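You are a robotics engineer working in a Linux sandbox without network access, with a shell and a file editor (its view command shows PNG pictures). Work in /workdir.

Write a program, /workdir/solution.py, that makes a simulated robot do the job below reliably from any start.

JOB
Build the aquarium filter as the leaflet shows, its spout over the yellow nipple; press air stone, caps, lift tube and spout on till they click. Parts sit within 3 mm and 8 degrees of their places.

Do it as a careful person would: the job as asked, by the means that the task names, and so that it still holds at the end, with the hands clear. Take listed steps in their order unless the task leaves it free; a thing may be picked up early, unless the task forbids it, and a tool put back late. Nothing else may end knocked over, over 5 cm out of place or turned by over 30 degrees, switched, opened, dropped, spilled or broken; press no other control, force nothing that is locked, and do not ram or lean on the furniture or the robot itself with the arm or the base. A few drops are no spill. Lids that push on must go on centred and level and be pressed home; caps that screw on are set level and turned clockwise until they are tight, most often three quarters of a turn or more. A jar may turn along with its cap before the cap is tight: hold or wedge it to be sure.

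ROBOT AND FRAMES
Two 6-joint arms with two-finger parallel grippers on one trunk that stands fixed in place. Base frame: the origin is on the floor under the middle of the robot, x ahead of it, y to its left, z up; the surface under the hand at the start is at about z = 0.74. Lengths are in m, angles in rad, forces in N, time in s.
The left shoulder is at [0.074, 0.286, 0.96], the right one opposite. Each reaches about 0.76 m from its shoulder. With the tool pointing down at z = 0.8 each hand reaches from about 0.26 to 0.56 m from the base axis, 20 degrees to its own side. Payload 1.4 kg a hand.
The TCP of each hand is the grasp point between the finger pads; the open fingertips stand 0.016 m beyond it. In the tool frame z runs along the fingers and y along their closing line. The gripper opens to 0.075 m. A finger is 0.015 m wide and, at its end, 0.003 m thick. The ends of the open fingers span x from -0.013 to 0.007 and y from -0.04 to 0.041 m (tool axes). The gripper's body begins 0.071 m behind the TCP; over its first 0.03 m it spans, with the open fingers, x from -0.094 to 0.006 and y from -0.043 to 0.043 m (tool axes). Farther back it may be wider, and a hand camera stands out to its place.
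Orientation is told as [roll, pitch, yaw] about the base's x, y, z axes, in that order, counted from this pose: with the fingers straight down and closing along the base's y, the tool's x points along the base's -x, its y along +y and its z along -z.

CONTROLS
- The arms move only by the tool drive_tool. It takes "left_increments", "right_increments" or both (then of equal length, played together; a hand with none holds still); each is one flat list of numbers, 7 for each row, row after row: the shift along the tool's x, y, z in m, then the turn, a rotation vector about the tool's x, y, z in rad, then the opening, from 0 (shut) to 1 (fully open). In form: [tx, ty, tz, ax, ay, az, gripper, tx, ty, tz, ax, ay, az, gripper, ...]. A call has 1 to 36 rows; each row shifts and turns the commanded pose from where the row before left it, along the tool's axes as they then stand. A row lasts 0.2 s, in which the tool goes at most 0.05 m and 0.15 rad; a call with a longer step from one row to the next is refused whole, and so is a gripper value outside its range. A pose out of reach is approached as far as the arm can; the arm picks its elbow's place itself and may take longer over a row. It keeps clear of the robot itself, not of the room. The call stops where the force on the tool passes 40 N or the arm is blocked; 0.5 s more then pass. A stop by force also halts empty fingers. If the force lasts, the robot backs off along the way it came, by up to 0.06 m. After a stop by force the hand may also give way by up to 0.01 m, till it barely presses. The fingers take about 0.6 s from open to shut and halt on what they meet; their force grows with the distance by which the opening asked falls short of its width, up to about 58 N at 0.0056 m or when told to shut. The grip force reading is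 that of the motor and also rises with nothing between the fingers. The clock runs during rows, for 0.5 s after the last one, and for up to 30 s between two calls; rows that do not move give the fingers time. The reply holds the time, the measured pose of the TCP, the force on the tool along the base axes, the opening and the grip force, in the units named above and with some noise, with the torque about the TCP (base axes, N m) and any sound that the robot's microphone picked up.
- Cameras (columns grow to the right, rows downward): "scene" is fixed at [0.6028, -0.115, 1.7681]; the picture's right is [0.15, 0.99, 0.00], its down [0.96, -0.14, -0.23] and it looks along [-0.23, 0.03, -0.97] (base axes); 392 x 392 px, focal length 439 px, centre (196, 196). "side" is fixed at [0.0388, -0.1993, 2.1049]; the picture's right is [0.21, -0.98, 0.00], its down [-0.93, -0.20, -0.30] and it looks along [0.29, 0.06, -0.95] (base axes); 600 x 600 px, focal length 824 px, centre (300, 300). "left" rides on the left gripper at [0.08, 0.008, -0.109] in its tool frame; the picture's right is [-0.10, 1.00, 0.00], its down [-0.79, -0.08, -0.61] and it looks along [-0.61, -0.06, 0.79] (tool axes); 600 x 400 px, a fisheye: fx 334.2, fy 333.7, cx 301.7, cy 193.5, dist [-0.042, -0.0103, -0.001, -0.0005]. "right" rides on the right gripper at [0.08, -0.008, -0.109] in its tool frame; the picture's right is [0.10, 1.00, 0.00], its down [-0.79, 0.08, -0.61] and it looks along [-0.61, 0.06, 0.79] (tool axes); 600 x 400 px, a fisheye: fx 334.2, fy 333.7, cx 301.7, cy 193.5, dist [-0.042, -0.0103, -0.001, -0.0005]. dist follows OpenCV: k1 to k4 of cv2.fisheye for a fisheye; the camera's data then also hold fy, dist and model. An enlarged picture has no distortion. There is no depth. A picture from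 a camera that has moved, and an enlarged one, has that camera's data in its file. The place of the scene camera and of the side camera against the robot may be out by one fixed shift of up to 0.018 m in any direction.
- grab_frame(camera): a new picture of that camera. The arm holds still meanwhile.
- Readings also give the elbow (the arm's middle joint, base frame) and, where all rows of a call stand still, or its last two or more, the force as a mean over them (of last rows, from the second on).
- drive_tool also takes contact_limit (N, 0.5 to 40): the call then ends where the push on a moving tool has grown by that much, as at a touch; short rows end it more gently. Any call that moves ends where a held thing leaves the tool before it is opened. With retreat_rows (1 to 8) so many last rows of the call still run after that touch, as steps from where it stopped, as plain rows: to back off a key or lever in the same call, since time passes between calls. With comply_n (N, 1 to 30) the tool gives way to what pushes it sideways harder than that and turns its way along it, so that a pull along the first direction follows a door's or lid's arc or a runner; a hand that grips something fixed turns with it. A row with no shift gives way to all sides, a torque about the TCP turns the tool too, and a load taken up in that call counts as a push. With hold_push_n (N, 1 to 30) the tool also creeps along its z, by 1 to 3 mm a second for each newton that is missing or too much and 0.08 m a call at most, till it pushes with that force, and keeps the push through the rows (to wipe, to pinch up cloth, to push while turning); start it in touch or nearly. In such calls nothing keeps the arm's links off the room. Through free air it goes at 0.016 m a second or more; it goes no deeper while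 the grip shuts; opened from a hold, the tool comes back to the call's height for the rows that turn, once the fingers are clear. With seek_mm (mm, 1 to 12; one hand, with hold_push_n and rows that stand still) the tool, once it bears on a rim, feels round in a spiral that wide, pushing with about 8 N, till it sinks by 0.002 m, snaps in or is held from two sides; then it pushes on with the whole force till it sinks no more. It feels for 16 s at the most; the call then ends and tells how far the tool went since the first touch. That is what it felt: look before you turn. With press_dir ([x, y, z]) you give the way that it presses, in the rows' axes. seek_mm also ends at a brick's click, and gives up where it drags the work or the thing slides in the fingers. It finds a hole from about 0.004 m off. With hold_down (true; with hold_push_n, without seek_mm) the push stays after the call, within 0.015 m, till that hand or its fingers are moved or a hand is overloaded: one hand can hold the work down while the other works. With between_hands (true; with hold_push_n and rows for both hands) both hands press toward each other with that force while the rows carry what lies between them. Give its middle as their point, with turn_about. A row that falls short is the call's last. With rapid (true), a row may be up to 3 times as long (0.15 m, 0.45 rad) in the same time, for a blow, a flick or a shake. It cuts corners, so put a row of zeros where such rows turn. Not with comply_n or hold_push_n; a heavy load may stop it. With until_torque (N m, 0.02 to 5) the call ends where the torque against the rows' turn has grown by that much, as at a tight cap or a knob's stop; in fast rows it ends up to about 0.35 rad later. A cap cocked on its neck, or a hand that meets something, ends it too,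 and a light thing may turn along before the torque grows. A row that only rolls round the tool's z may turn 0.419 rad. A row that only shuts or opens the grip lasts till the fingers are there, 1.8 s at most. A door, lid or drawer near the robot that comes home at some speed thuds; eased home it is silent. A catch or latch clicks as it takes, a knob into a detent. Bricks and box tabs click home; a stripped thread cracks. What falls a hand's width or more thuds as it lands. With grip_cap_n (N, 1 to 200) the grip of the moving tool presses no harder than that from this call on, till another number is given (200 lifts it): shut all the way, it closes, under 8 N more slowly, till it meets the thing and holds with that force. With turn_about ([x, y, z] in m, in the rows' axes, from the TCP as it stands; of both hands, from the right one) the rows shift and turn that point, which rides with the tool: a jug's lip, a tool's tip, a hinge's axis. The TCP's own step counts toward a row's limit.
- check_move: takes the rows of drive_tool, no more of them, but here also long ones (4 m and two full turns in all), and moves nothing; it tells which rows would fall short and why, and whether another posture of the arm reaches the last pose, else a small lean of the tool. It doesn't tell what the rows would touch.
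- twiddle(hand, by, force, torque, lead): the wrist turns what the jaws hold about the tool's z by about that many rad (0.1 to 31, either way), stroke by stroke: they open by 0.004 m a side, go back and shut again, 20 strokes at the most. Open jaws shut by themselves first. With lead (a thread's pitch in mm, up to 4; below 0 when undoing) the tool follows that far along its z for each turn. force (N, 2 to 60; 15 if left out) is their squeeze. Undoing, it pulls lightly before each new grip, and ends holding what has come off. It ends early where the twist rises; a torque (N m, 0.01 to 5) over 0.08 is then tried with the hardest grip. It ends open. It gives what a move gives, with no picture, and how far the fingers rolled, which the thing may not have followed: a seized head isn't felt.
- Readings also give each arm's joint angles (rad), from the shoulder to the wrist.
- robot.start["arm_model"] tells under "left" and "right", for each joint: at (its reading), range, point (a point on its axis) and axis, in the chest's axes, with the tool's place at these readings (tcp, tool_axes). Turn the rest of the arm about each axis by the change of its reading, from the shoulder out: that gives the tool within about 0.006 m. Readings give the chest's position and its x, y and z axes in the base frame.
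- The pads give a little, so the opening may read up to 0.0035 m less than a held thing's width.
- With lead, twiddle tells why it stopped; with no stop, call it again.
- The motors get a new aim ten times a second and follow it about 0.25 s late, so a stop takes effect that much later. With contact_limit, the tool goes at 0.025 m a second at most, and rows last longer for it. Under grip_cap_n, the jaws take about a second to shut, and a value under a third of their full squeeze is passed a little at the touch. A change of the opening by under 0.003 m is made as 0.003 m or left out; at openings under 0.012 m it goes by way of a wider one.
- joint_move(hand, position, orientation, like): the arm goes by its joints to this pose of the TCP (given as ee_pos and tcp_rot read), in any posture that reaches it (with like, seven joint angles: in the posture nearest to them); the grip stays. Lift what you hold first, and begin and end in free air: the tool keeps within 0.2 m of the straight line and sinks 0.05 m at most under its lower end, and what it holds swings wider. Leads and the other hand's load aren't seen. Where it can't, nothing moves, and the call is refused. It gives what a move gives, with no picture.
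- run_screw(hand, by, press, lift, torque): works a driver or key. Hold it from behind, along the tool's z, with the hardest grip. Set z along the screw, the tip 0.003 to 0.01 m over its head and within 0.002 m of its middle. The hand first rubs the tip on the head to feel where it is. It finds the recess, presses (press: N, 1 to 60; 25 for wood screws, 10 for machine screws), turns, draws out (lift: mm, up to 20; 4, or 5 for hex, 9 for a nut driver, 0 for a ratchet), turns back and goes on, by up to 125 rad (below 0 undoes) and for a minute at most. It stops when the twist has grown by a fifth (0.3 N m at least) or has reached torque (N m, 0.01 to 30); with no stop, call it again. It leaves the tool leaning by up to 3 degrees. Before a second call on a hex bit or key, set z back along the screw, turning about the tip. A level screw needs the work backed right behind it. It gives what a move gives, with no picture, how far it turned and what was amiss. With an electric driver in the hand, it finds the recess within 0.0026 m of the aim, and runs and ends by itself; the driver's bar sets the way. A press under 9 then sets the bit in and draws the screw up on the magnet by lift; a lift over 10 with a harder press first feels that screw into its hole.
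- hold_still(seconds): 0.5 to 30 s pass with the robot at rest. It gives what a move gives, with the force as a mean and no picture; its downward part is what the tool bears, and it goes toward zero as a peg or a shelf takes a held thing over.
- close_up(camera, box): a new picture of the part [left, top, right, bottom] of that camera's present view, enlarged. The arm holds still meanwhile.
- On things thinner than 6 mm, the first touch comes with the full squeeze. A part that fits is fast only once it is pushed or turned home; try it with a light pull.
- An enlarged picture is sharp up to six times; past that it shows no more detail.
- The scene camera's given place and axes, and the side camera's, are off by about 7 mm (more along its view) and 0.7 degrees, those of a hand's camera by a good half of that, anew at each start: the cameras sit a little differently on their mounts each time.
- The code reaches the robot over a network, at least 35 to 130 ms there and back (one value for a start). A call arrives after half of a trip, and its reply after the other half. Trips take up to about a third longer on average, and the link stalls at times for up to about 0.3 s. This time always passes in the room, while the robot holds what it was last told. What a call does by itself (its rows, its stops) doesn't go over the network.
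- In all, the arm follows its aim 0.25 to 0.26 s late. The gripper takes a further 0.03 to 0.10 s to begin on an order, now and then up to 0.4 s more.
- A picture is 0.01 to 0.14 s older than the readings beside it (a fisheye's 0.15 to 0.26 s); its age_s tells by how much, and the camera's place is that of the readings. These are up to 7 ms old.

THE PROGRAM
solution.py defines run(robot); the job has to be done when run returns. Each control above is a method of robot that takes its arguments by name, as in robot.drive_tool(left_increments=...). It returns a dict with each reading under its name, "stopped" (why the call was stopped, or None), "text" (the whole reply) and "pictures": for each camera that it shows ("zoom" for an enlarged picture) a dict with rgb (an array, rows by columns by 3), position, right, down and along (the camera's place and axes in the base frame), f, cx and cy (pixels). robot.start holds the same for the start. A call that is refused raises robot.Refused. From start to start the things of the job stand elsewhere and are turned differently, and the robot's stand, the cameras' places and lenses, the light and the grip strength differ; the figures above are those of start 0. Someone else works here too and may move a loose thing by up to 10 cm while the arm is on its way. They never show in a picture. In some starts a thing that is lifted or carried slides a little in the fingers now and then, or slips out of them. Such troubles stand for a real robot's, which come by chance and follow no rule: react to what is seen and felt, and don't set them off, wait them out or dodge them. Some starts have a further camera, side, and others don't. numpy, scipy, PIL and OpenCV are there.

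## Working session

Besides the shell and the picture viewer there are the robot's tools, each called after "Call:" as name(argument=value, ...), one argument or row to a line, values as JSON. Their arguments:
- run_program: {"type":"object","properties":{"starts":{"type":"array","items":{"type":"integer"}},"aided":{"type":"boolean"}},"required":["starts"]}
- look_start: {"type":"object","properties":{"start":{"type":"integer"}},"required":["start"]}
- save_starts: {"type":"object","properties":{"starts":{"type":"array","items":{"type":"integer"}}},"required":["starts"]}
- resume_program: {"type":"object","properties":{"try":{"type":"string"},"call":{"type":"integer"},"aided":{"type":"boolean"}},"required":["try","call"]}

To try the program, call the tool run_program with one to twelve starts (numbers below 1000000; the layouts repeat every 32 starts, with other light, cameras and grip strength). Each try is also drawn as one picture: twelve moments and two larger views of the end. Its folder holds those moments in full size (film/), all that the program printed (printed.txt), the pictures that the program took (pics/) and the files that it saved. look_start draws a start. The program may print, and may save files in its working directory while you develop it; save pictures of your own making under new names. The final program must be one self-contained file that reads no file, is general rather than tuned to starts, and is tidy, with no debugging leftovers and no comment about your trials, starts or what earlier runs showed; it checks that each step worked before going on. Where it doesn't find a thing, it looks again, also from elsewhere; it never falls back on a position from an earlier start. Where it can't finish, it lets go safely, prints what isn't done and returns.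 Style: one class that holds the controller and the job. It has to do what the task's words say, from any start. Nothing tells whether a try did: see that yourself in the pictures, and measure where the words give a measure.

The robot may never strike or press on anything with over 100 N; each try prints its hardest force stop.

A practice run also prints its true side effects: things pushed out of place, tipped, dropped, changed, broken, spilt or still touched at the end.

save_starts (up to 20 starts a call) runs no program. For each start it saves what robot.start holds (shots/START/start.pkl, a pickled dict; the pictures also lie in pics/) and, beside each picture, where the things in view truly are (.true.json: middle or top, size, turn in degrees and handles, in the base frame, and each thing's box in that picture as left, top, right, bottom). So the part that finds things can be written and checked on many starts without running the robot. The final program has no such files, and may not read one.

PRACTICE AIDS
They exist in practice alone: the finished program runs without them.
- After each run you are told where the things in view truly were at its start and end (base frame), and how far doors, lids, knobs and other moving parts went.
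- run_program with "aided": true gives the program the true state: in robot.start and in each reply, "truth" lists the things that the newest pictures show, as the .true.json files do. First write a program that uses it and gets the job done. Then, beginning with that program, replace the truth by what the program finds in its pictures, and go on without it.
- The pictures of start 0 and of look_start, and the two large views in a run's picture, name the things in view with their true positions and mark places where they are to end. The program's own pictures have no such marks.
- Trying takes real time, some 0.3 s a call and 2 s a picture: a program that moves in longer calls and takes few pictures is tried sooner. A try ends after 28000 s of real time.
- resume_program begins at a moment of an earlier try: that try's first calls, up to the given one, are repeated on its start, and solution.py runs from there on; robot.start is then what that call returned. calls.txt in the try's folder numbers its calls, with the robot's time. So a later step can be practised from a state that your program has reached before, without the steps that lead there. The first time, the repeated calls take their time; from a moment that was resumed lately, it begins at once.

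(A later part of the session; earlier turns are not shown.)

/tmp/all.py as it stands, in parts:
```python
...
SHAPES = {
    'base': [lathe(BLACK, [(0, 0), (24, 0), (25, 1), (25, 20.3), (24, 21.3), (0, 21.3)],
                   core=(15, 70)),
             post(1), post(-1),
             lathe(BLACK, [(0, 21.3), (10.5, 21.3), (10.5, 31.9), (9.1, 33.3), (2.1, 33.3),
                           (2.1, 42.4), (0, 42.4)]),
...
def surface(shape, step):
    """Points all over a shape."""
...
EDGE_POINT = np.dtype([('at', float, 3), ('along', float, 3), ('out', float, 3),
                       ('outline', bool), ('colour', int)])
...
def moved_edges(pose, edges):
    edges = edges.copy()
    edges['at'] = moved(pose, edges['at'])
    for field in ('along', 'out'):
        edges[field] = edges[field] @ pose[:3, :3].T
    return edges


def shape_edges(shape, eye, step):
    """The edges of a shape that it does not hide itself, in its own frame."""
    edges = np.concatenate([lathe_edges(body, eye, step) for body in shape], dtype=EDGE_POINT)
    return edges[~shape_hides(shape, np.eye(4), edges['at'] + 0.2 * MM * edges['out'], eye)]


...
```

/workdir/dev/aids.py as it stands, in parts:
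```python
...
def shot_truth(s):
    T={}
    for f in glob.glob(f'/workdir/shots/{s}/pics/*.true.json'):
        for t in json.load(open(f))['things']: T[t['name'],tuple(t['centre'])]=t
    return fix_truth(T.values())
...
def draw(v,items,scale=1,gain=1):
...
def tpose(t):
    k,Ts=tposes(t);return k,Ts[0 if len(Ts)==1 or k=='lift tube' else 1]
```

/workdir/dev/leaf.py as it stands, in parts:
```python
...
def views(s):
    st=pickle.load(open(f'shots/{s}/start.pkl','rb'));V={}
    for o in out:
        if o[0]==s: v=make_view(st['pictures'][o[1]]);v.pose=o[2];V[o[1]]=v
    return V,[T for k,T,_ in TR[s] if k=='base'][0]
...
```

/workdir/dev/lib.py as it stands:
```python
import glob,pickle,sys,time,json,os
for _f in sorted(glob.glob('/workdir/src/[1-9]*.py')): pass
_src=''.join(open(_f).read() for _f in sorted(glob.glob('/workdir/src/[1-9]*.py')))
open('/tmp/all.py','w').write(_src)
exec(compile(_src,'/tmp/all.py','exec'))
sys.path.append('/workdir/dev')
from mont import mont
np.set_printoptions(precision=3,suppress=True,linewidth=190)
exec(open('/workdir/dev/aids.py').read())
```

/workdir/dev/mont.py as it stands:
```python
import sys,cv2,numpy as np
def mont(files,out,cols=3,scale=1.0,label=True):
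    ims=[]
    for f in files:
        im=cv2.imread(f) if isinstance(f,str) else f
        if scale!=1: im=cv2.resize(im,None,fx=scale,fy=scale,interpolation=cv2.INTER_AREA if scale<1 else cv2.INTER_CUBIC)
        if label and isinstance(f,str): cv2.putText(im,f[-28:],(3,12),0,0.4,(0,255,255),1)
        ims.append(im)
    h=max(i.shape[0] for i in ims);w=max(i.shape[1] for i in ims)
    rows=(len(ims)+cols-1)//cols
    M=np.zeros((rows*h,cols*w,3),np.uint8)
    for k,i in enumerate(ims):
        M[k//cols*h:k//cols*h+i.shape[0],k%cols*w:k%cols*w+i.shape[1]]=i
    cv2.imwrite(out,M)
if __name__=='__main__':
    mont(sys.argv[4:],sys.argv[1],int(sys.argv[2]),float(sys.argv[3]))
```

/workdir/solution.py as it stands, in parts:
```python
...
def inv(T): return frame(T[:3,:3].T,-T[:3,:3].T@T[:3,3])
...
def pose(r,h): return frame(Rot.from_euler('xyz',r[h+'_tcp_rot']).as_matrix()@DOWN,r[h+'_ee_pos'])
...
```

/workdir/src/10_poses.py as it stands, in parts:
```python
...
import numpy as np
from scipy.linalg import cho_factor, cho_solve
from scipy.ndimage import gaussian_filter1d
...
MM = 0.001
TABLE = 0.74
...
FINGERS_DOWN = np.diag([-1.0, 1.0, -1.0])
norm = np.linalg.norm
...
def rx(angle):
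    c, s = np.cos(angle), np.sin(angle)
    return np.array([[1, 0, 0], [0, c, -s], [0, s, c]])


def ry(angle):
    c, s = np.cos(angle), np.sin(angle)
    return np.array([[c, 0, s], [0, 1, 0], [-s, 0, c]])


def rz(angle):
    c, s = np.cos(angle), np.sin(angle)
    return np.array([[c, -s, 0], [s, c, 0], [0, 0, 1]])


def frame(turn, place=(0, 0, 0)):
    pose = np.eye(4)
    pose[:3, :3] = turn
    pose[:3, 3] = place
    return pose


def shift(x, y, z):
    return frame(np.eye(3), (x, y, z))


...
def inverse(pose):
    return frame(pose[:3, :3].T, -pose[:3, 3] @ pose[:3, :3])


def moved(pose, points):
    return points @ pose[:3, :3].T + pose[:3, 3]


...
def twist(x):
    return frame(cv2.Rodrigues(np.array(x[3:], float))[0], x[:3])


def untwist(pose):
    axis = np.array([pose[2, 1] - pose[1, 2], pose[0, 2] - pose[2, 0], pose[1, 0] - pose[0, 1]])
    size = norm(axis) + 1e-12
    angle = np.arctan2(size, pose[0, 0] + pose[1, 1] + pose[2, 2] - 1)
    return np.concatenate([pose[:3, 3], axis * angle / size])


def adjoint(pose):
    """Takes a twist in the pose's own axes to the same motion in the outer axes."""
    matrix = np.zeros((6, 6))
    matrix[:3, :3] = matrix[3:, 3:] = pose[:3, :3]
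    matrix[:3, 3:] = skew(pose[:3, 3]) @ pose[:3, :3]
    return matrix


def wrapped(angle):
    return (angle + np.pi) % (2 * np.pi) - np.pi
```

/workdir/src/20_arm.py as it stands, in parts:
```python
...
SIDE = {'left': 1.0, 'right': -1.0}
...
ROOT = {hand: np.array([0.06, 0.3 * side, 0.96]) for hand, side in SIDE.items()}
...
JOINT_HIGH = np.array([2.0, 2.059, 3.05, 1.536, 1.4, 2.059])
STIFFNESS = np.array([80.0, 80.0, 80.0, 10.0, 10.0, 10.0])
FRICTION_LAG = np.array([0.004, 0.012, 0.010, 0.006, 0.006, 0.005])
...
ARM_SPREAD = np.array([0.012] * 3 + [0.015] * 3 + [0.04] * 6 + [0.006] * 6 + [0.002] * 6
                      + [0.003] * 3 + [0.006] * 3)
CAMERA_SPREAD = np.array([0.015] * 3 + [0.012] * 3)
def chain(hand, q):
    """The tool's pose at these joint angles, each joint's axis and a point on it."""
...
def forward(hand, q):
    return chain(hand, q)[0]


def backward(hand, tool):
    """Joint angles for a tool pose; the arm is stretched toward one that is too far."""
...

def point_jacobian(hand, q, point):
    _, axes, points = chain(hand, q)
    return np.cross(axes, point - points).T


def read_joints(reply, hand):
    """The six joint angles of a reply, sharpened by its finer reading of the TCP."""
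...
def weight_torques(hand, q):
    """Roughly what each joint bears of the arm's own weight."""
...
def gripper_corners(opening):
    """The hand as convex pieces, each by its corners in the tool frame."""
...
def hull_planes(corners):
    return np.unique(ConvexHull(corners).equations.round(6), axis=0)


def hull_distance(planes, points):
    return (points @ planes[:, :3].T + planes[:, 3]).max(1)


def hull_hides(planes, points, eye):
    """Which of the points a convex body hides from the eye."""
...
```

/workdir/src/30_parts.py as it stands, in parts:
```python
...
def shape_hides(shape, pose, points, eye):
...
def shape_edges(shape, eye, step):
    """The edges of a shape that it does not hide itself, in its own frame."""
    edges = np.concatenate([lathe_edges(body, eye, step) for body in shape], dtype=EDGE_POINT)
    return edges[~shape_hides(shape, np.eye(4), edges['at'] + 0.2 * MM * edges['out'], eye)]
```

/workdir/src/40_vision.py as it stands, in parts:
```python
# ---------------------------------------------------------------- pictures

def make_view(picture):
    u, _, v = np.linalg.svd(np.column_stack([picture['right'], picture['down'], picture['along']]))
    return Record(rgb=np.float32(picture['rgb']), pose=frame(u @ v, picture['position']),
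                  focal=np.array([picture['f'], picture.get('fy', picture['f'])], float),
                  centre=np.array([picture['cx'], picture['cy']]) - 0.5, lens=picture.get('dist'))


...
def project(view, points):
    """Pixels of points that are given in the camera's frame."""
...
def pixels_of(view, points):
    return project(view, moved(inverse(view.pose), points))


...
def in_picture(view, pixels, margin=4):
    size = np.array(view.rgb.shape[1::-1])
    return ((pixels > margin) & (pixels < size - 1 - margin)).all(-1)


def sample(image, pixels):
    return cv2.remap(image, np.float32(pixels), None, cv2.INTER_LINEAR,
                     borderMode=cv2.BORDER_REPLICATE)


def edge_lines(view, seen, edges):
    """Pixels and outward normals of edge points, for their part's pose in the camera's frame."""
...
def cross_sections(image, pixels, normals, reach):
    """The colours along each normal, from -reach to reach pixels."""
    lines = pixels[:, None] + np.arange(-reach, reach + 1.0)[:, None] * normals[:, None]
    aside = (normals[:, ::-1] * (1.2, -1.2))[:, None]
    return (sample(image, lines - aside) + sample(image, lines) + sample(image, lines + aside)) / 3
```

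View /tmp/m.png

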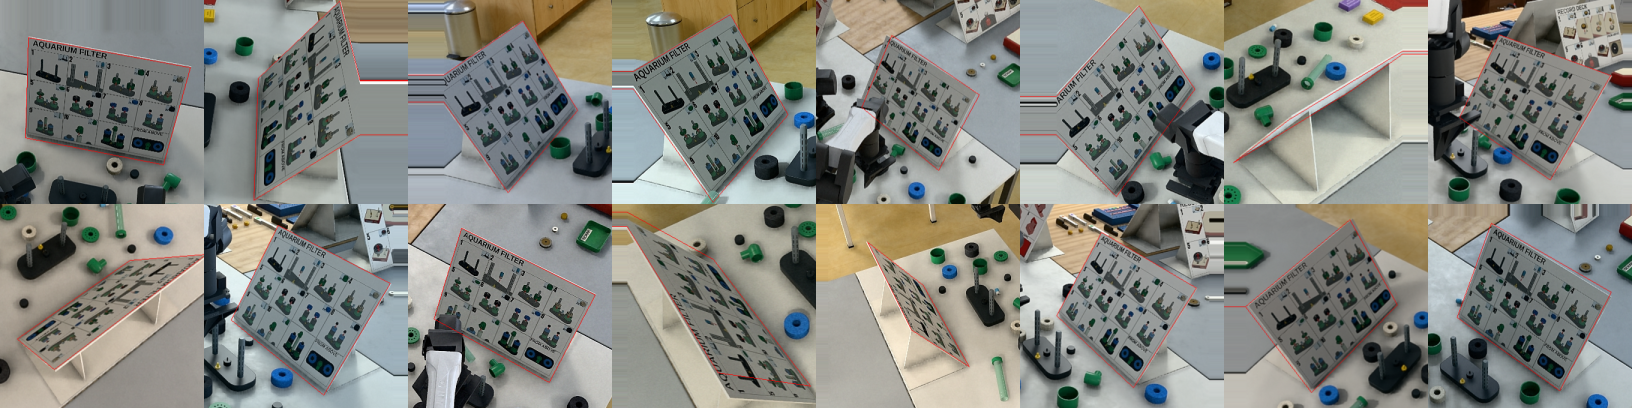

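```bash
cd /workdir; python3 - <<'EOF'
s=open('src/30_parts.py').read()
s=s.replace('''    return edges[~shape_hides(shape, np.eye(4), edges['at'] + 0.2 * MM * edges['out'], eye)]
''','''    edges = edges[~shape_hides(shape, np.eye(4), edges['at'] + 0.2 * MM * edges['out'], eye)]
    across = np.cross(edges['at'] - eye, edges['along'])
    sign = np.where((across * edges['out']).sum(1) < 0, -1, 1)
    edges['out'] = across * (sign / (norm(across, axis=1) + 1e-12))[:, None]
    return edges
''')
open('src/30_parts.py','w').write(s)
s=open('src/10_poses.py').read()
s=s.replace('''def wrapped(angle):
    return (angle + np.pi) % (2 * np.pi) - np.pi
''','''def tether(pose, spread, pivot=None):
    """The weight on a pose's own twist, for a spread in the outer axes round a pivot."""
    pivot = pose[:3, 3] if pivot is None else pivot
    scaled = adjoint(shift(*-pivot) @ pose) / np.array(spread)[:, None]
    return scaled.T @ scaled


def nudged(pose, ways, reach, step):
    """The pose, shifted to each point of a grid along the given directions."""
    count = int(round(reach / step))
    grid = np.array(list(itertools.product(range(-count, count + 1), repeat=len(ways))))
    poses = np.tile(pose, (len(grid), 1, 1))
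    poses[:, :3, 3] += step * grid @ np.array(ways)
    return poses
''')
open('src/10_poses.py','w').write(s)
s=open('src/40_vision.py').read()
s=s.replace('''def make_view(picture):''','''# Each colour's range of log(green / red), log(blue / green) and brightness, with the table as
# white, and how softly each of the three ends.
PALETTE = np.float32([
    [(0.28, -0.62, -9.0), (9.0, -0.09, 9.0), (0.14, 0.07, 1.0)],
    [(0.30, 0.35, -9.0), (9.0, 9.0, 9.0), (0.15, 0.10, 1.0)],
    [(-0.14, -0.20, -9.0), (0.38, 0.24, 0.45), (0.10, 0.08, 0.25)],
    [(-0.35, -9.0, 0.25), (-0.05, -0.70, 9.0), (0.06, 0.30, 0.10)],
    [(-0.12, -0.28, 0.30), (0.00, -0.025, 9.0), (0.04, 0.03, 0.20)],
    [(0.15, 0.10, 0.30), (1.10, 0.36, 9.0), (0.12, 0.08, 0.15)],
    [(-0.08, -0.07, 0.40), (0.10, 0.07, 9.0), (0.06, 0.05, 0.20)],
    [(0.09, -0.20, 0.42), (0.40, -0.015, 9.0), (0.06, 0.04, 0.20)],
    [(-0.05, -0.08, -9.0), (0.50, 0.22, 0.60), (0.08, 0.06, 0.25)]])


def make_view(picture):''')
s+='''def colour_traits(rgb):
    soft = cv2.GaussianBlur(rgb, (0, 0), 0.9)
    red, green, blue = cv2.split(soft + 0.1)
    return cv2.merge([np.log(green / red), np.log(blue / green), soft.max(2)])


def likeness(traits, colours):
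    """How well traits suit colours, from 0 to 1."""
    low, high, soft = np.moveaxis(PALETTE[colours], -2, 0)
    inside = np.minimum(traits - low, high - traits) / soft
    least = np.minimum(np.minimum(inside[..., 0], inside[..., 1]), inside[..., 2])
    return np.clip(least + 0.5, 0, 1)


def outline_scores(view, poses, edges, gap, most=90):
    """How well the picture shows the outline at each of the poses, to within the gap."""
    edges = edges[edges['outline']]
    edges = edges[::len(edges) // most + 1]
    seen = np.float32(inverse(view.pose) @ poses)
    inner, outer = (project(view, np.float32(edges['at'] + side * gap * edges['out'])
                            @ seen[:, :3, :3].transpose(0, 2, 1) + seen[:, None, :3, 3])
                    for side in (-1, 1))
    contrast = np.minimum(norm(sample(view.rgb, inner) - sample(view.rgb, outer), axis=2) / 0.3, 1)
    within, beyond = (likeness(sample(view.traits, pixels), edges['colour'])
                      for pixels in (inner, outer))
    return ((0.1 + 0.9 * within) * contrast * (1 - 0.6 * beyond)).mean(1)


def nearest_edges(view, edges, pixels, normals, width):
    """For each edge point: how far off the picture's edge is, how clear, and its colour's fit."""
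    reach = int(2 * width + 3)
    colours = cross_sections(view.rgb, pixels, normals, reach)
    change = norm(gaussian_filter1d(colours, 0.9, axis=1, order=1, mode='nearest'), axis=2)
    before, here, after = change[:, :-2], change[:, 1:-1], change[:, 2:]
    peak = (here > before) & (here >= after)
    offset = np.arange(1 - reach, reach) + np.where(
        peak, (before - after) / (2 * (before - 2 * here + after) - 1e-9), 0)
    grain = 0.012 + 0.02 * colours[:, 1:-1].mean(2)
    clear = peak * (here ** 2 / (here ** 2 + grain ** 2)) ** 2 * np.exp(-(offset / width) ** 2 / 2)
    inner = pixels[:, None] + (offset[..., None] - 2.2) * normals[:, None]
    suits = likeness(sample(view.traits, inner), edges['colour'][:, None])
    best = np.arange(len(edges)), (clear * (0.25 + suits)).argmax(1)
    return offset[best], clear[best], suits[best]


def fit_edges(view, pose, edges, hold, doubt):
    """Moves a part's pose, on a tether, till its edges lie on the picture's.

    The fit tells what the edges alone say: gain @ twist = want, for a twist of the pose 'seen'.
    """
    start = seen = inverse(view.pose) @ pose
    scale = view.focal[0] / norm(moved(seen, edges['at'].mean(0)))
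    fine = max(1.0, 0.25 * MM * scale)
    for width in [*np.geomspace(max(doubt * scale, 1.5 * fine), fine, 7), fine, fine]:
        pixels, normals = edge_lines(view, seen, edges)
        offset, clear, suits = nearest_edges(view, edges, pixels, normals, width)
        nearby = project(view, moved(seen, edges['at'] + 1e-5 * np.eye(3)[:, None]))
        pull = ((nearby - pixels) * normals).sum(2).T / 1e-5
        slope = np.column_stack([pull, np.cross(edges['at'], pull), edges['outline']])
        weight = clear * (0.3 + 0.7 * suits) * np.where(edges['outline'], 1, 0.4) / width ** 2
        normal, right = slope.T @ (weight[:, None] * slope), slope.T @ (weight * offset)
        halo = normal[:6, 6] / (normal[6, 6] + 0.3 ** -2)
        normal, right = normal[:6, :6] - np.outer(halo, normal[6, :6]), right[:6] - halo * right[6]
        step = np.linalg.solve(normal + hold, right - hold @ untwist(inverse(start) @ seen))
        seen = seen @ twist(step)
    floor = np.linalg.inv(tether(np.eye(4), [0.1 * MM + 0.1 / scale] * 3 + [0.002] * 3,
                                 edges['at'].mean(0)))
    soften = np.linalg.inv(np.eye(6) + normal @ floor)
    gain = np.linalg.cholesky(soften @ normal + 1e-3 * np.eye(6)).T
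    want = np.linalg.solve(gain.T, soften @ (right - normal @ step))
    return Record(pose=view.pose @ seen, seen=seen, gain=gain, want=want, clear=clear, suits=suits,
                  match=(clear * (0.3 + 0.7 * suits))[edges['outline']].mean())


'''
open('src/40_vision.py','w').write(s)
s=open('src/20_arm.py').read()
s+='''SHUT_HAND = [hull_planes(corners) for corners in gripper_corners(0)]
FINGER_PLANES, BODY_PLANES = SHUT_HAND[0:6:2], SHUT_HAND[6:]


def finger_distance(opening, points):
    """How far points in the tool frame are from the nearer finger."""
    folded = np.column_stack([points[:, 0], abs(points[:, 1]) - opening / 2, points[:, 2]])
    return np.min([hull_distance(planes, folded) for planes in FINGER_PLANES], 0)


def body_distance(points):
    return np.min([hull_distance(planes, points) for planes in BODY_PLANES], 0)


def segment_distance(a, b, points):
    share = np.clip((points - a) @ (b - a) / ((b - a) @ (b - a)), 0, 1)
    return norm(points - a - share[:, None] * (b - a), axis=1)


'''
open('src/20_arm.py','w').write(s)
import pickle,numpy as np
P=np.array([[pickle.load(open(f'shots/{s}/start.pkl','rb'))[h+'_ee_pos'] for h in('left','right')] for s in range(32)]);print(P.min(0),P.max(0))
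EOF
```

```text
[[ 0.2399  0.0471  0.9685]
 [ 0.2067 -0.5175  0.9681]] [[ 0.3584  0.4874  1.0247]
 [ 0.336  -0.0502  1.031 ]]
```

```bash
cd /workdir; cat > src/35_job.py <<'EOF'
# ---------------------------------------------------------------- the leaflet's steps

def step_of(count, seat, entry, holds, squeeze, clicks=False):
    """In mm: the height of the part's foot when seated and when it first meets what it goes
    on, and the (height, width) pairs at which it can be held."""
    return Record(count=count, seat=seat * MM, entry=entry * MM, holds=np.array(holds) * MM,
                  squeeze=squeeze, clicks=clicks)


STEPS = {
    'air stone': step_of(1, 33.3, 42.4, [(20, 14)], 30, clicks=True),
    'cup': step_of(2, 21.3, 139, [(26, 56)], 20),
    'ring': step_of(2, 25.3, 139, [(17, 46)], 20),
    'lid': step_of(2, 50.8, 139, [(10, 56)], 20),
    'black sponge': step_of(2, 64.3, 139, [(23, 56)], 12),
    'blue sponge': step_of(2, 99.3, 139, [(15, 56)], 12),
    'cap': step_of(2, 126, 139, [(8.5, 26.4)], 30, clicks=True),
    'lift tube': step_of(1, 21.3, 61.8, [(128, 25), (100, 25), (65, 25), (30, 25)], 40,
                         clicks=True),
    'spout': step_of(1, 152.3, 166.3, [(26, 32.4)], 40, clicks=True),
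}
SKIN = {kind: surface(shape, 6 * MM) for kind, shape in SHAPES.items()}
HEIGHT = {kind: skin[:, 2].max() for kind, skin in SKIN.items()}

# The room that the leaflet's stand takes behind the filter's base.
LEAFLET = np.array([(x, y, z) for x, z in ((0.157, 0), (0.311, 0.267), (0.325, 0.267), (0.325, 0))
                    for y in (-0.21, 0.21)])
SPINS = np.array([frame(rz(angle)) for angle in np.radians(np.arange(0, 360, 15))])
GRIP_DEPTHS = {0: 0.0, 6: 0.15, 10: 0.4, 12.5: 0.8}


def grips_of(kind):
    """The ways to hold a part: the tool's pose in the part's frame, the width and a cost.

    A round part may be spun about its axis in any of them; the spout's nozzle fixes the spin.
    """
    holds = [(shift(0, 0, height), width, 0.5 * i)
             for i, (height, width) in enumerate(STEPS[kind].holds)]
    if kind == 'spout':
        middle, width, _ = holds[0]
        holds = [(middle @ frame(rz(angle)), width, 0) for angle in (0, 0.5, -0.5, np.pi)]
        holds += [(middle @ frame(rz(angle), (-9.8 * MM, 0, 0)), 52 * MM, 0.3)
                  for angle in (np.pi / 2, -np.pi / 2)]
    ways = [(hold @ frame(ry(tilt) @ FINGERS_DOWN), width, cost) for hold, width, cost in holds
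            for tilt in np.radians(np.arange(-145, 146, 10))]
    if kind in ('air stone', 'spout'):
        ends = frame(rx(np.pi / 2), (0, 0, HEIGHT[kind] / 2))
        ways += [(spin @ ends, HEIGHT[kind], 1) for spin in SPINS[:None if kind == 'spout' else 1]]
    return [grip_of(kind, pose @ shift(0, 0, -depth * MM), width, cost + extra)
            for pose, width, cost in ways for depth, extra in GRIP_DEPTHS.items()]


def grip_of(kind, pose, width, cost=0.0):
    gape = min(width + 18 * MM, WIDEST)
    return Record(poses=pose[None] if kind == 'spout' else SPINS @ pose, width=width, cost=cost,
                  gape=gape, corners=np.vstack(gripper_corners(gape)))


EOF
python3 - <<'EOF'
s=open('/workdir/src/20_arm.py').read()
s=s.replace("STIFFNESS =","PARKED = {hand: np.array([side * 0.9, -0.25, 1.9, 1.35, 0, 0]) for hand, side in SIDE.items()}\nWIDEST = 0.075\nSTIFFNESS =")
s=s.replace('''def point_jacobian(''','''def joint_line(a, b, count):
    return list(np.linspace(a, b, count + 1)[1:])


def point_jacobian(''')
open('/workdir/src/20_arm.py','w').write(s)
EOF
cat > src/50_estimate.py <<'EOF'
class FilterBuilder:
    """The controller and the job."""

    def __init__(self, robot):
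        self.robot = robot
        self.values, self.priors, self.sightings = np.zeros(0), [], []
        self.factor = None
        self.errors = {
            camera: self.unknown(np.diag((ARM_SPREAD if camera in SIDE else CAMERA_SPREAD) ** -2))
            for camera in {*robot.start['pictures'], *SIDE}}
        self.fixed_cameras = sorted(set(self.errors) - set(SIDE))
        self.arms = {hand: Record(aim=read_joints(robot.start, hand), order=WIDEST, slack=None,
                                  lag=np.array([FRICTION_LAG, -FRICTION_LAG])) for hand in SIDE}
        self.cameras = {}
        self.things = []
        self.base = self.leaflet = None
        self.clicks = 0
        self.note(robot.start)

    # ------------------------------------------------------------ the estimate

    def unknown(self, weight):
        """Adds unknowns that are expected to be zero with this weight; returns their index."""
        self.priors.append(weight)
        self.values = np.append(self.values, np.zeros(len(weight)))
        return np.arange(len(self.values) - len(weight), len(self.values))

    def arm_mount(self, hand):
        return shift(*ROOT[hand]) @ twist(self.values[self.errors[hand][:6]]) @ shift(*-ROOT[hand])

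    def stance(self, hand):
        """What decides an arm's true pose just now."""
        arm = self.arms[hand]
        if arm.slack is None:
            arm.slack = self.unknown(np.eye(6) / 0.0012 ** 2)
        causes = np.hstack([np.eye(6), np.diag(weight_torques(hand, arm.q)),
                            np.diag(np.tanh((arm.aim - arm.q) / 0.002)), np.eye(6)])
        return Record(hand=hand, q=arm.q, causes=causes, values=None,
                      index=np.append(self.errors[hand][:24], arm.slack))

    def true_tool(self, stance):
        """The tool's true pose in a stance, and how it moves with each unknown."""
        if stance.values is not self.values:
            q = stance.q + stance.causes @ self.values[stance.index[6:]]
            tool, axes, points = chain(stance.hand, q)
            mount = self.arm_mount(stance.hand)
            joints = adjoint(mount) @ np.hstack([np.cross(points, axes), axes]).T
            stance.slope = np.hstack([adjoint(shift(*ROOT[stance.hand])), joints @ stance.causes])
            stance.pose, stance.values = mount @ tool, self.values
        return stance.pose, stance.slope

    def locate(self, link, stance):
        """The pose of a camera or a part that stands in the room or rides on a hand."""
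        pose = link.pose @ twist(self.values[link.index])
        if stance is None:
            return pose, adjoint(pose), link.index
        tool, slope = self.true_tool(stance)
        return (tool @ pose, np.hstack([slope, adjoint(tool @ pose)]),
                np.append(stance.index, link.index))

    def misfit(self, sighting):
        camera, camera_slope, camera_index = self.locate(*sighting.camera)
        part, part_slope, part_index = self.locate(*sighting.part)
        fit = sighting.fit
        miss = fit.want - fit.gain @ untwist(inverse(camera @ fit.seen) @ part)
        slope = fit.gain @ adjoint(inverse(part)) @ np.hstack([part_slope, -camera_slope])
        return miss, slope, np.append(part_index, camera_index)

    def solve(self, tolerances=(300, 40, 15)):
        """Brings all unknowns into line with all sightings, discounting those that disagree."""
        for tolerance in tolerances:
            normal = block_diag(*self.priors)
            right = -normal @ self.values
            for sighting in self.sightings:
                miss, slope, index = self.misfit(sighting)
                weight = 1 / (1 + miss @ miss / tolerance)
                np.add.at(normal, np.ix_(index, index), weight * slope.T @ slope)
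                np.add.at(right, index, weight * slope.T @ miss)
            self.factor = cho_factor(normal)
            self.values = self.values + cho_solve(self.factor, right)

    def tool(self, hand):
        return self.true_tool(self.stance(hand))[0]

    def anchor(self, thing):
        return thing.link, thing.hand and self.stance(thing.hand)

    def pose(self, thing):
        return self.locate(*self.anchor(thing))[0]

    def expect(self, thing, pose, spread, hand=None):
        """From now on the thing is near this pose; in a hand, the spread is in the tool's axes."""
        if hand:
            pose = inverse(self.tool(hand)) @ pose
        weight = tether(pose, spread, np.zeros(3) if hand else None)
        thing.link, thing.hand = Record(pose=pose, index=self.unknown(weight)), hand

    def add_thing(self, kind, pose):
        thing = Record(kind=kind, built=False)
        self.lay(thing, pose)
        self.things.append(thing)
        return thing

    def lay(self, thing, pose):
        tilt = 0.002 if abs(pose[2, 2]) > 0.9 else 0.03
        self.expect(thing, pose, (0.02, 0.02, 0.2 * MM + 0.02 * tilt, tilt, tilt, 0.1))

    def others(self, thing):
        return [other for other in self.things if other is not thing]

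    def held(self, hand):
        return next((thing for thing in self.things if thing.hand == hand), None)

EOF
sed -i 's/from scipy.linalg import cho_factor/from scipy.linalg import block_diag, cho_factor/' src/10_poses.py
cat > src/55_look.py <<'EOF'
    # ------------------------------------------------------------ looking

    def picture(self, camera, points=None):
        """A new view; it is enlarged round the points, if any are given. None if it misses them."""
        if camera in SIDE:
            self.arms[camera].slack = None
        if points is None:
            return self.prepared(camera, self.robot.grab_frame(camera=camera)['pictures'][camera])
        whole = self.cameras[camera]
        pose = self.locate(whole.link, self.stance(camera) if camera in SIDE else None)[0]
        pixels = project(whole, moved(inverse(pose), points))
        pixels = pixels[in_picture(whole, pixels, 0)]
        if len(pixels) < 0.3 * len(points):
            return None
        size = np.array(whole.rgb.shape[1::-1])
        span = int(max(1.1 * np.ptp(pixels, axis=0).max() + 16, size[0] / 6))
        if span > 0.9 * size[1]:
            return self.picture(camera)
        corner = np.clip((pixels.min(0) + pixels.max(0) - span) / 2, 0, size - span).astype(int)
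        reply = self.robot.close_up(camera=camera, box=np.append(corner, corner + span).tolist())
        return self.prepared(camera, reply['pictures']['zoom'])

    def mosaic(self, camera):
        """A fixed camera's view of the table, pieced together from enlarged pictures."""
        whole = self.picture(camera)
        pixels = pixels_of(whole, GROUND[::8, ::8].reshape(-1, 3))
        pixels = pixels[in_picture(whole, pixels, 0)]
        zoom = np.clip(1350 * norm(whole.pose[:3, 3] - GROUND.mean((0, 1))) / whole.focal[0], 1, 4)
        size = np.array(whole.rgb.shape[1::-1])
        span = int(size.min() / zoom)
        low = np.minimum(pixels.min(0), size - span).astype(int)
        high = np.maximum(pixels.max(0).astype(int), low + span)
        focal, centre = whole.focal[0] * zoom, (whole.centre + 0.5 - low) * zoom - 0.5
        rgb = np.zeros((*((high - low) * zoom).astype(int)[::-1], 3), np.float32)
        steps = [np.linspace(a, b - span, int(np.ceil((b - a - 6) / (span - 6)))).astype(int)
                 for a, b in zip(low, high)]
        for corner in itertools.product(*steps):
            box = np.append(corner, np.add(corner, span)).tolist()
            tile = make_view(self.robot.close_up(camera=camera, box=box)['pictures']['zoom'])
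            scale = focal / tile.focal
            cv2.warpAffine(tile.rgb, np.column_stack([np.diag(scale), centre - scale * tile.centre]),
                           rgb.shape[1::-1], rgb, cv2.INTER_LINEAR, cv2.BORDER_TRANSPARENT)
        right, down, along, position = tile.pose[:3].T
        return self.prepared(camera, dict(rgb=rgb, right=right, down=down, along=along, f=focal,
                                          position=position, cx=centre[0] + 0.5, cy=centre[1] + 0.5))

    def prepared(self, camera, picture):
        """A picture as a view: tied into the estimate, and with the table's colour as white."""
        view = make_view(picture)
        view.stance = self.stance(camera) if camera in SIDE else None
        mount = inverse(forward(camera, view.stance.q)) @ view.pose if view.stance else view.pose
        view.link = Record(pose=mount, index=self.errors[camera][-6:])
        self.aim_view(view)
        view.screens = [planes @ view.pose for hand in SIDE
                        for planes in self.arm_hulls(hand, hand == camera)]
        first = self.cameras.setdefault(camera, view)
        if first is view:
            view.white = table_colour(view)
        view.rgb /= first.white
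        view.traits = colour_traits(view.rgb)
        return view

    def aim_view(self, view):
        view.pose = self.locate(view.link, view.stance)[0]

    def arm_hulls(self, hand, own):
        """The convex bodies by which an arm hides things from its own camera or from another."""
        arm, tool = self.arms[hand], self.tool(hand)
        pieces = [moved(tool, corners) for corners in gripper_corners(arm.opening)]
        if own:
            return [hull_planes(corners) - (0, 0, 0, 1.5 * MM) for corners in pieces[:7]]
        joints = chain(hand, arm.q)[2]
        cube = np.array(list(itertools.product((-0.035, 0.035), repeat=3)))
        pieces += [np.vstack([a + cube, b + cube]) for a, b in zip(joints[1:4], joints[2:5])]
        return [hull_planes(corners) - (0, 0, 0, 2 * MM) for corners in pieces]

    def in_sight(self, view, points, own=None):
        """Which points the view shows, past the robot, the leaflet and the other things."""
        local, eye = moved(inverse(view.pose), points), view.pose[:3, 3]
        seen = in_picture(view, project(view, local)) & (local[:, 2] > 0.45 * norm(local, axis=1))
        if not seen.any():
            return seen
        for planes in view.screens:
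            seen &= ~hull_hides(planes, local, np.zeros(3))
        if self.leaflet:
            seen &= ~hull_hides(self.leaflet.planes, points, eye)
        for thing in self.others(own):
            seen[seen] = ~shape_hides(SHAPES[thing.kind], self.pose(thing), points[seen], eye)
        return seen

    def edges_of(self, view, kind, pose, pixels=4):
        eye = moved(inverse(pose), view.pose[:3, 3])
        return shape_edges(SHAPES[kind], eye, pixels * norm(eye) / view.focal[0])

    def visible_edges(self, view, thing, pose):
        """A thing's edges that are in sight, and what share of its outline they make."""
        edges = self.edges_of(view, thing.kind, pose)
        seen = self.in_sight(view, moved(pose, edges['at'] + 0.3 * MM * edges['out']), thing)
        shown = seen[edges['outline']]
        return edges[seen], shown.mean() if shown.sum() >= 10 else 0.0

    def fit(self, view, thing, pose, reach):
        """Fits a thing to the view near a pose; None if too little of it is in sight."""
        edges, share = self.visible_edges(view, thing, pose)
        if not share:
            return None
        if reach > 3 * MM:
            step = max(1.5 * MM, reach / 8)
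            poses = nudged(pose, view.pose[:3, :2].T, reach, step)
            pose = poses[outline_scores(view, poses, edges, step).argmax()]
        hold = tether(pose, [1.5 * MM + reach / 3] * 3 + [0.04] * 3, moved(pose, edges['at'].mean(0)))
        fit = fit_edges(view, pose, edges, hold, 1.5 * MM)
        fit.share = share
        return fit

    def record(self, view, thing, fit):
        self.sightings.append(Record(camera=(view.link, view.stance), part=self.anchor(thing),
                                     fit=fit))

    def observe(self, view, things, reach=0.0):
        """Measures the things in a view and updates the estimate; returns their fits."""
        self.sightings = [old for old in self.sightings if old.camera[0] is not view.link]
        fits = [self.fit(view, thing, self.pose(thing), reach) for thing in things]
        for thing, fit in zip(things, fits):
            if fit and fit.match > GOOD_MATCH:
                self.record(view, thing, fit)
        self.solve((1e5, 1e4, 1e3, 100, 30, 15) if reach > 5 * MM else (300, 40, 15))
        self.aim_view(view)
        return fits

    def register(self, view):
        """Ties in a view whose camera may still be some degrees and centimetres off."""
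        guess = view.pose
        edges = np.concatenate([moved_edges(self.pose(thing), self.visible_edges(
            view, thing, self.pose(thing))[0]) for thing in self.things], dtype=EDGE_POINT)
        if edges['outline'].sum() < 30:
            return
        for reach, step, gap in ((0.16, 0.02, 6 * MM), (0.02, 0.007, 3 * MM)):
            pans = np.arange(-reach, reach + step / 2, step)
            turns = np.array([twist([0, 0, *turn]) for turn in itertools.product(
                (-step, 0, step), pans, pans, np.arange(-2, 3) * 2 * step)])
            scores = outline_scores(view, guess @ turns @ inverse(guess), edges, gap, 160)
            edges = moved_edges(guess @ turns[scores.argmax()] @ inverse(guess), edges)
            view.turn = turns[scores.argmax()] @ getattr(view, 'turn', np.eye(4))
        view.pose = guess @ inverse(view.turn)
        self.observe(view, self.things, 10 * MM)
        self.observe(view, self.things)

EOF
python3 - <<'EOF'
s=open('/workdir/src/40_vision.py').read()
s=s.replace('''

def make_view(picture):''','''GOOD_MATCH = 0.4
CELL = 3 * MM
GROUND = np.stack(np.broadcast_arrays(np.arange(0.15, 0.9, CELL)[:, None],
                                      np.arange(-0.62, 0.62, CELL), TABLE), -1)


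def make_view(picture):''',1).replace('0.25)]])\nGOOD','0.25)]])\nGOOD')
s=s.replace('''def colour_traits(rgb):''','''def table_colour(view):
    """The commonest pale colour where the table should be."""
    pixels = pixels_of(view, GROUND[40:160:2, 90:-90:2])
    colours = sample(view.rgb, pixels)[in_picture(view, pixels)] + 1
    pale = colours[colours.min(1) > 0.68 * colours.max(1)]
    pale = pale[pale.mean(1) > 0.65 * np.percentile(pale.mean(1), 90)]
    return np.median(pale, 0) - 1


def colour_traits(rgb):''')
open('/workdir/src/40_vision.py','w').write(s)
EOF
cat > dev/t_est.py <<'EOF'
exec(open('/workdir/dev/lib.py').read())
s=sys.argv[1]
st,log=pickle.load(open(f'runs/005_start{s}/log.pkl','rb'))
B=FilterBuilder(Record(start=st));rng=np.random.default_rng(0);TT=[]
for t in shot_truth(s):
    k,T=tpose(t);TT.append(T);th=B.add_thing(k,shift(*rng.normal(0,.002,2),0)@T)
    if k=='base': B.base=th;B.leaflet=Record(planes=hull_planes(moved(T,LEAFLET)))
n={h:0 for h in SIDE};ims=[]
for h,Tc,r,pic in log:
    if n[h]>=20: continue
    t0=time.time();B.note(r);B.arms[h].aim=backward(h,Tc);v=B.prepared(h,pic);A=B.tool(h)
    if n[h]<3: B.register(v)
    elif n[h]<6: B.observe(v,B.things,.008)
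    F=B.observe(v,B.things);n[h]+=1
    chi=[(B.misfit(x)[0]**2).sum() for x in B.sightings if x.camera[0] is v.link]
    print(h[0],'%.1fs'%(time.time()-t0),((B.tool(h)-A)[:3,3]*1e3).round(1),' '.join('%s%.2f'%(t.kind[:3],f.match) for t,f in zip(B.things,F) if f and f.match<.6),np.round(chi).astype(int))
    ims.append(draw(v,[(t.kind,B.pose(t)) for t in B.things],1,180))
P=np.array([B.pose(t)[:3,3] for t in B.things]);Q=np.array([T[:3,3] for T in TT]);print(((P-Q)*1e3).round(1).T)
for h in SIDE: print((B.values[B.errors[h]]*1e3).round(1))
mont(ims[::7],'/tmp/m.png',3)
EOF
cat > src/60_move.py <<'EOF'
    # ------------------------------------------------------------ moving

    def note(self, reply):
        for hand, arm in self.arms.items():
            arm.q, arm.opening = read_joints(reply, hand), reply[hand + '_gripper_width']
            arm.force = np.array(reply[hand + '_contact_force'])
        return reply

EOF
python3 dev/t_est.py 0
```

```text
l 0.7s [-5.3  3.   5.6] rin0.43 [10  1  0  1  0  0  2  1  1  1  1  1  3]
l 0.6s [ 5.7  4.7 -4.6] bas0.59 [0 4 0 0 1 1 0 2 0 0]
l 0.8s [-0.3 -3.9 -3. ]  [2 1 1 3 4 0 0 2 0 2 1 4]
l 0.3s [-1.4  1.2 -5.8]  [11  1  1  1  1  1  1  0  4  2  3]
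l 0.3s [ 0.3 -1.   0.6] rin0.31 air0.58 [12  0  1  4  0  1  1  1  2  1 10]
l 0.4s [-1.   0.5 -0.5] rin0.35 [16  0  1  3  1  1  4  0  0  2  1  2  1  6]
l 0.1s [-0.2 -0.4 -0.3] bas0.60 [1 5 2 0 0 1 0 9 1 3]
l 0.1s [-0.5 -0.5  0. ] air0.59 [3 2 3 1 1 1 1 2 3 2 3]
l 0.2s [0.6 0.  1.6] rin0.09 [13  1  1  2 12  2  2  1  1  0  2  1  9]
l 0.2s [-0.2 -0.1  0.2]  [ 8  1  3  5  3  2  3  2  6  2  5  3 10]
l 0.1s [-0.1  0.1 -0.4] bas0.60 [7 2 0 2 6 2 3]
l 0.2s [0.1 0.4 0.1]  [13  4  2  4  7  0  1  2  1  6  1  2]
l 0.2s [-0.2  0.4  0.1]  [8 1 6 5 1 1 1 3 1 1 6]
l 0.2s [0.1 0.4 0.3]  [13  2  2  1  2  2  1  1  1  3  5  1  3]
l 0.2s [ 0.2 -0.  -0.4] lid0.51 [14  1 10  1  1  1  1  2  4  1 11]
l 0.2s [0.1 0.1 0.2]  [8 1 2 2 9 2 3 2 1 2 1 6]
l 0.2s [-0.2 -0.  -1.2] rin0.22 [ 7  9  1 10  1  6  1  5 14]
l 0.2s [ 0.1  0.2 -1.4]  [ 7  4  5  1 12  3  3 18]
l 0.2s [-0.3 -0.6 -0.6] rin0.55 [19  6  4 21  1  3  8  1  8 14  7 22]
l 0.2s [-0.2  0.1  0.5] rin0.22 lid0.50 lif0.57 [11  2  1  4 12  7  1  3  4  3  1  4  3  3]
r 0.9s [-1.9 -8.6  6. ] rin0.33 [5 0 2 1 1 1 0 1 4]
r 1.0s [ 6.   5.8 -3.2] rin0.30 [2 1 1 1 6 1 0 0 2 7 8 8]
r 1.0s [ 0.4  3.8 -5.9]  [ 1  0  3  3  1  1  3  2 12]
r 0.5s [-0.7 -0.  -1.1] rin0.37 [3 1 1 1 1 1 0 0 5 5 9]
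r 0.5s [ 3.2  1.3 -1.1]  [4 1 1 0 2 1 6]
r 0.5s [ 0.1  0.  -1.1] rin0.35 [4 4 1 2 0 0 4]
r 0.3s [-0.5  0.1 -0.3] rin0.38 [ 3  2  2  0  3  3  0  4  1  1  1  7  7 12]
r 0.3s [-0.3 -0.4 -0.5] rin0.35 lid0.53 [4 1 2 2 2 1 1 1 0 3 3 3 4]
r 0.2s [-0.  -0.1 -0.1]  [ 2  2  0  0  0  1  4  0  1  1 12]
r 0.2s [0.2 0.1 0.1] rin0.42 [ 0  1  1  2  2  0  2  2  1  0  2  1 12]
r 0.2s [0.  0.1 0.1] lid0.57 [6 2]
r 0.2s [ 0.1  0.2 -0.1] rin0.43 [4 1 2 2 1 2 0 1 1 3 2 4]
r 0.3s [-0.   0.1  0.1] rin0.49 lid0.55 [5 2 1 2 1 4 2 3 3 0 2 3 1 6]
r 0.3s [ 0.  0. -0.] rin0.37 [1 0 1 1 3 0 0 0 3 2 6]
r 0.2s [ 0.1 -0.  -0.1]  [ 3  2  1  1  1  2  3  1  1 13]
r 0.2s [-0.2 -0.1  0.4]  [4 2 2 1 5]
r 0.3s [-0.2 -0.1 -0. ] rin0.35 rin0.51 [3 1 1 2 1 3 9 2 1 0 1 0 2 6]
r 0.2s [ 0.8 -0.3 -0.1]  [ 2  2  7  4  5  0  5  0 16]
r 0.3s [-0.1 -0.1  0.1] rin0.59 [ 6  1  1  3  1  3  0  3  5  0  2  4  4 17]
r 0.3s [-0.1 -0.   0. ] rin0.29 [2 1 2 2 1 1 6 2 1 0 1 1 1 7]
[[ 1.8  0.2  0.4  2.3  1.6  4.9  3.9  0.7  3.3  3.8  1.8  4.   3.7  4.1  5.   3. ]
 [ 2.7  0.8  4.2  1.2  1.7  0.2  1.7  0.3  0.2 -0.5  0.9  2.2 -0.1  0.9  1.4  1.9]
 [ 0.1 -0.   0.  -0.2 -0.3  0.2  0.2 -0.2 -0.2 -0.2 -0.1  0.4 -0.7 -0.5 -1.1  0.6]]
[ -1.3  -0.9   0.    3.1 -18.4   2.   14.3   5.3   5.7  -7.9  24.8  24.9   0.    0.6   1.2   5.3  12.4   2.1  -2.2  -1.   -0.2  -0.1  -0.8  -0.4  -1.1   3.4  -4.9   1.3   3.8   3.3]
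[-15.1  -2.    1.2  -4.8  -8.    1.5  10.6  -3.9  16.1 -88.1   8.7 -12.1   0.    0.5  -1.    3.9  10.4   1.6  -2.6   0.   -0.   -0.   -1.3  -0.9   0.7   1.5  -9.4  -2.   -0.5  -1.4]
```

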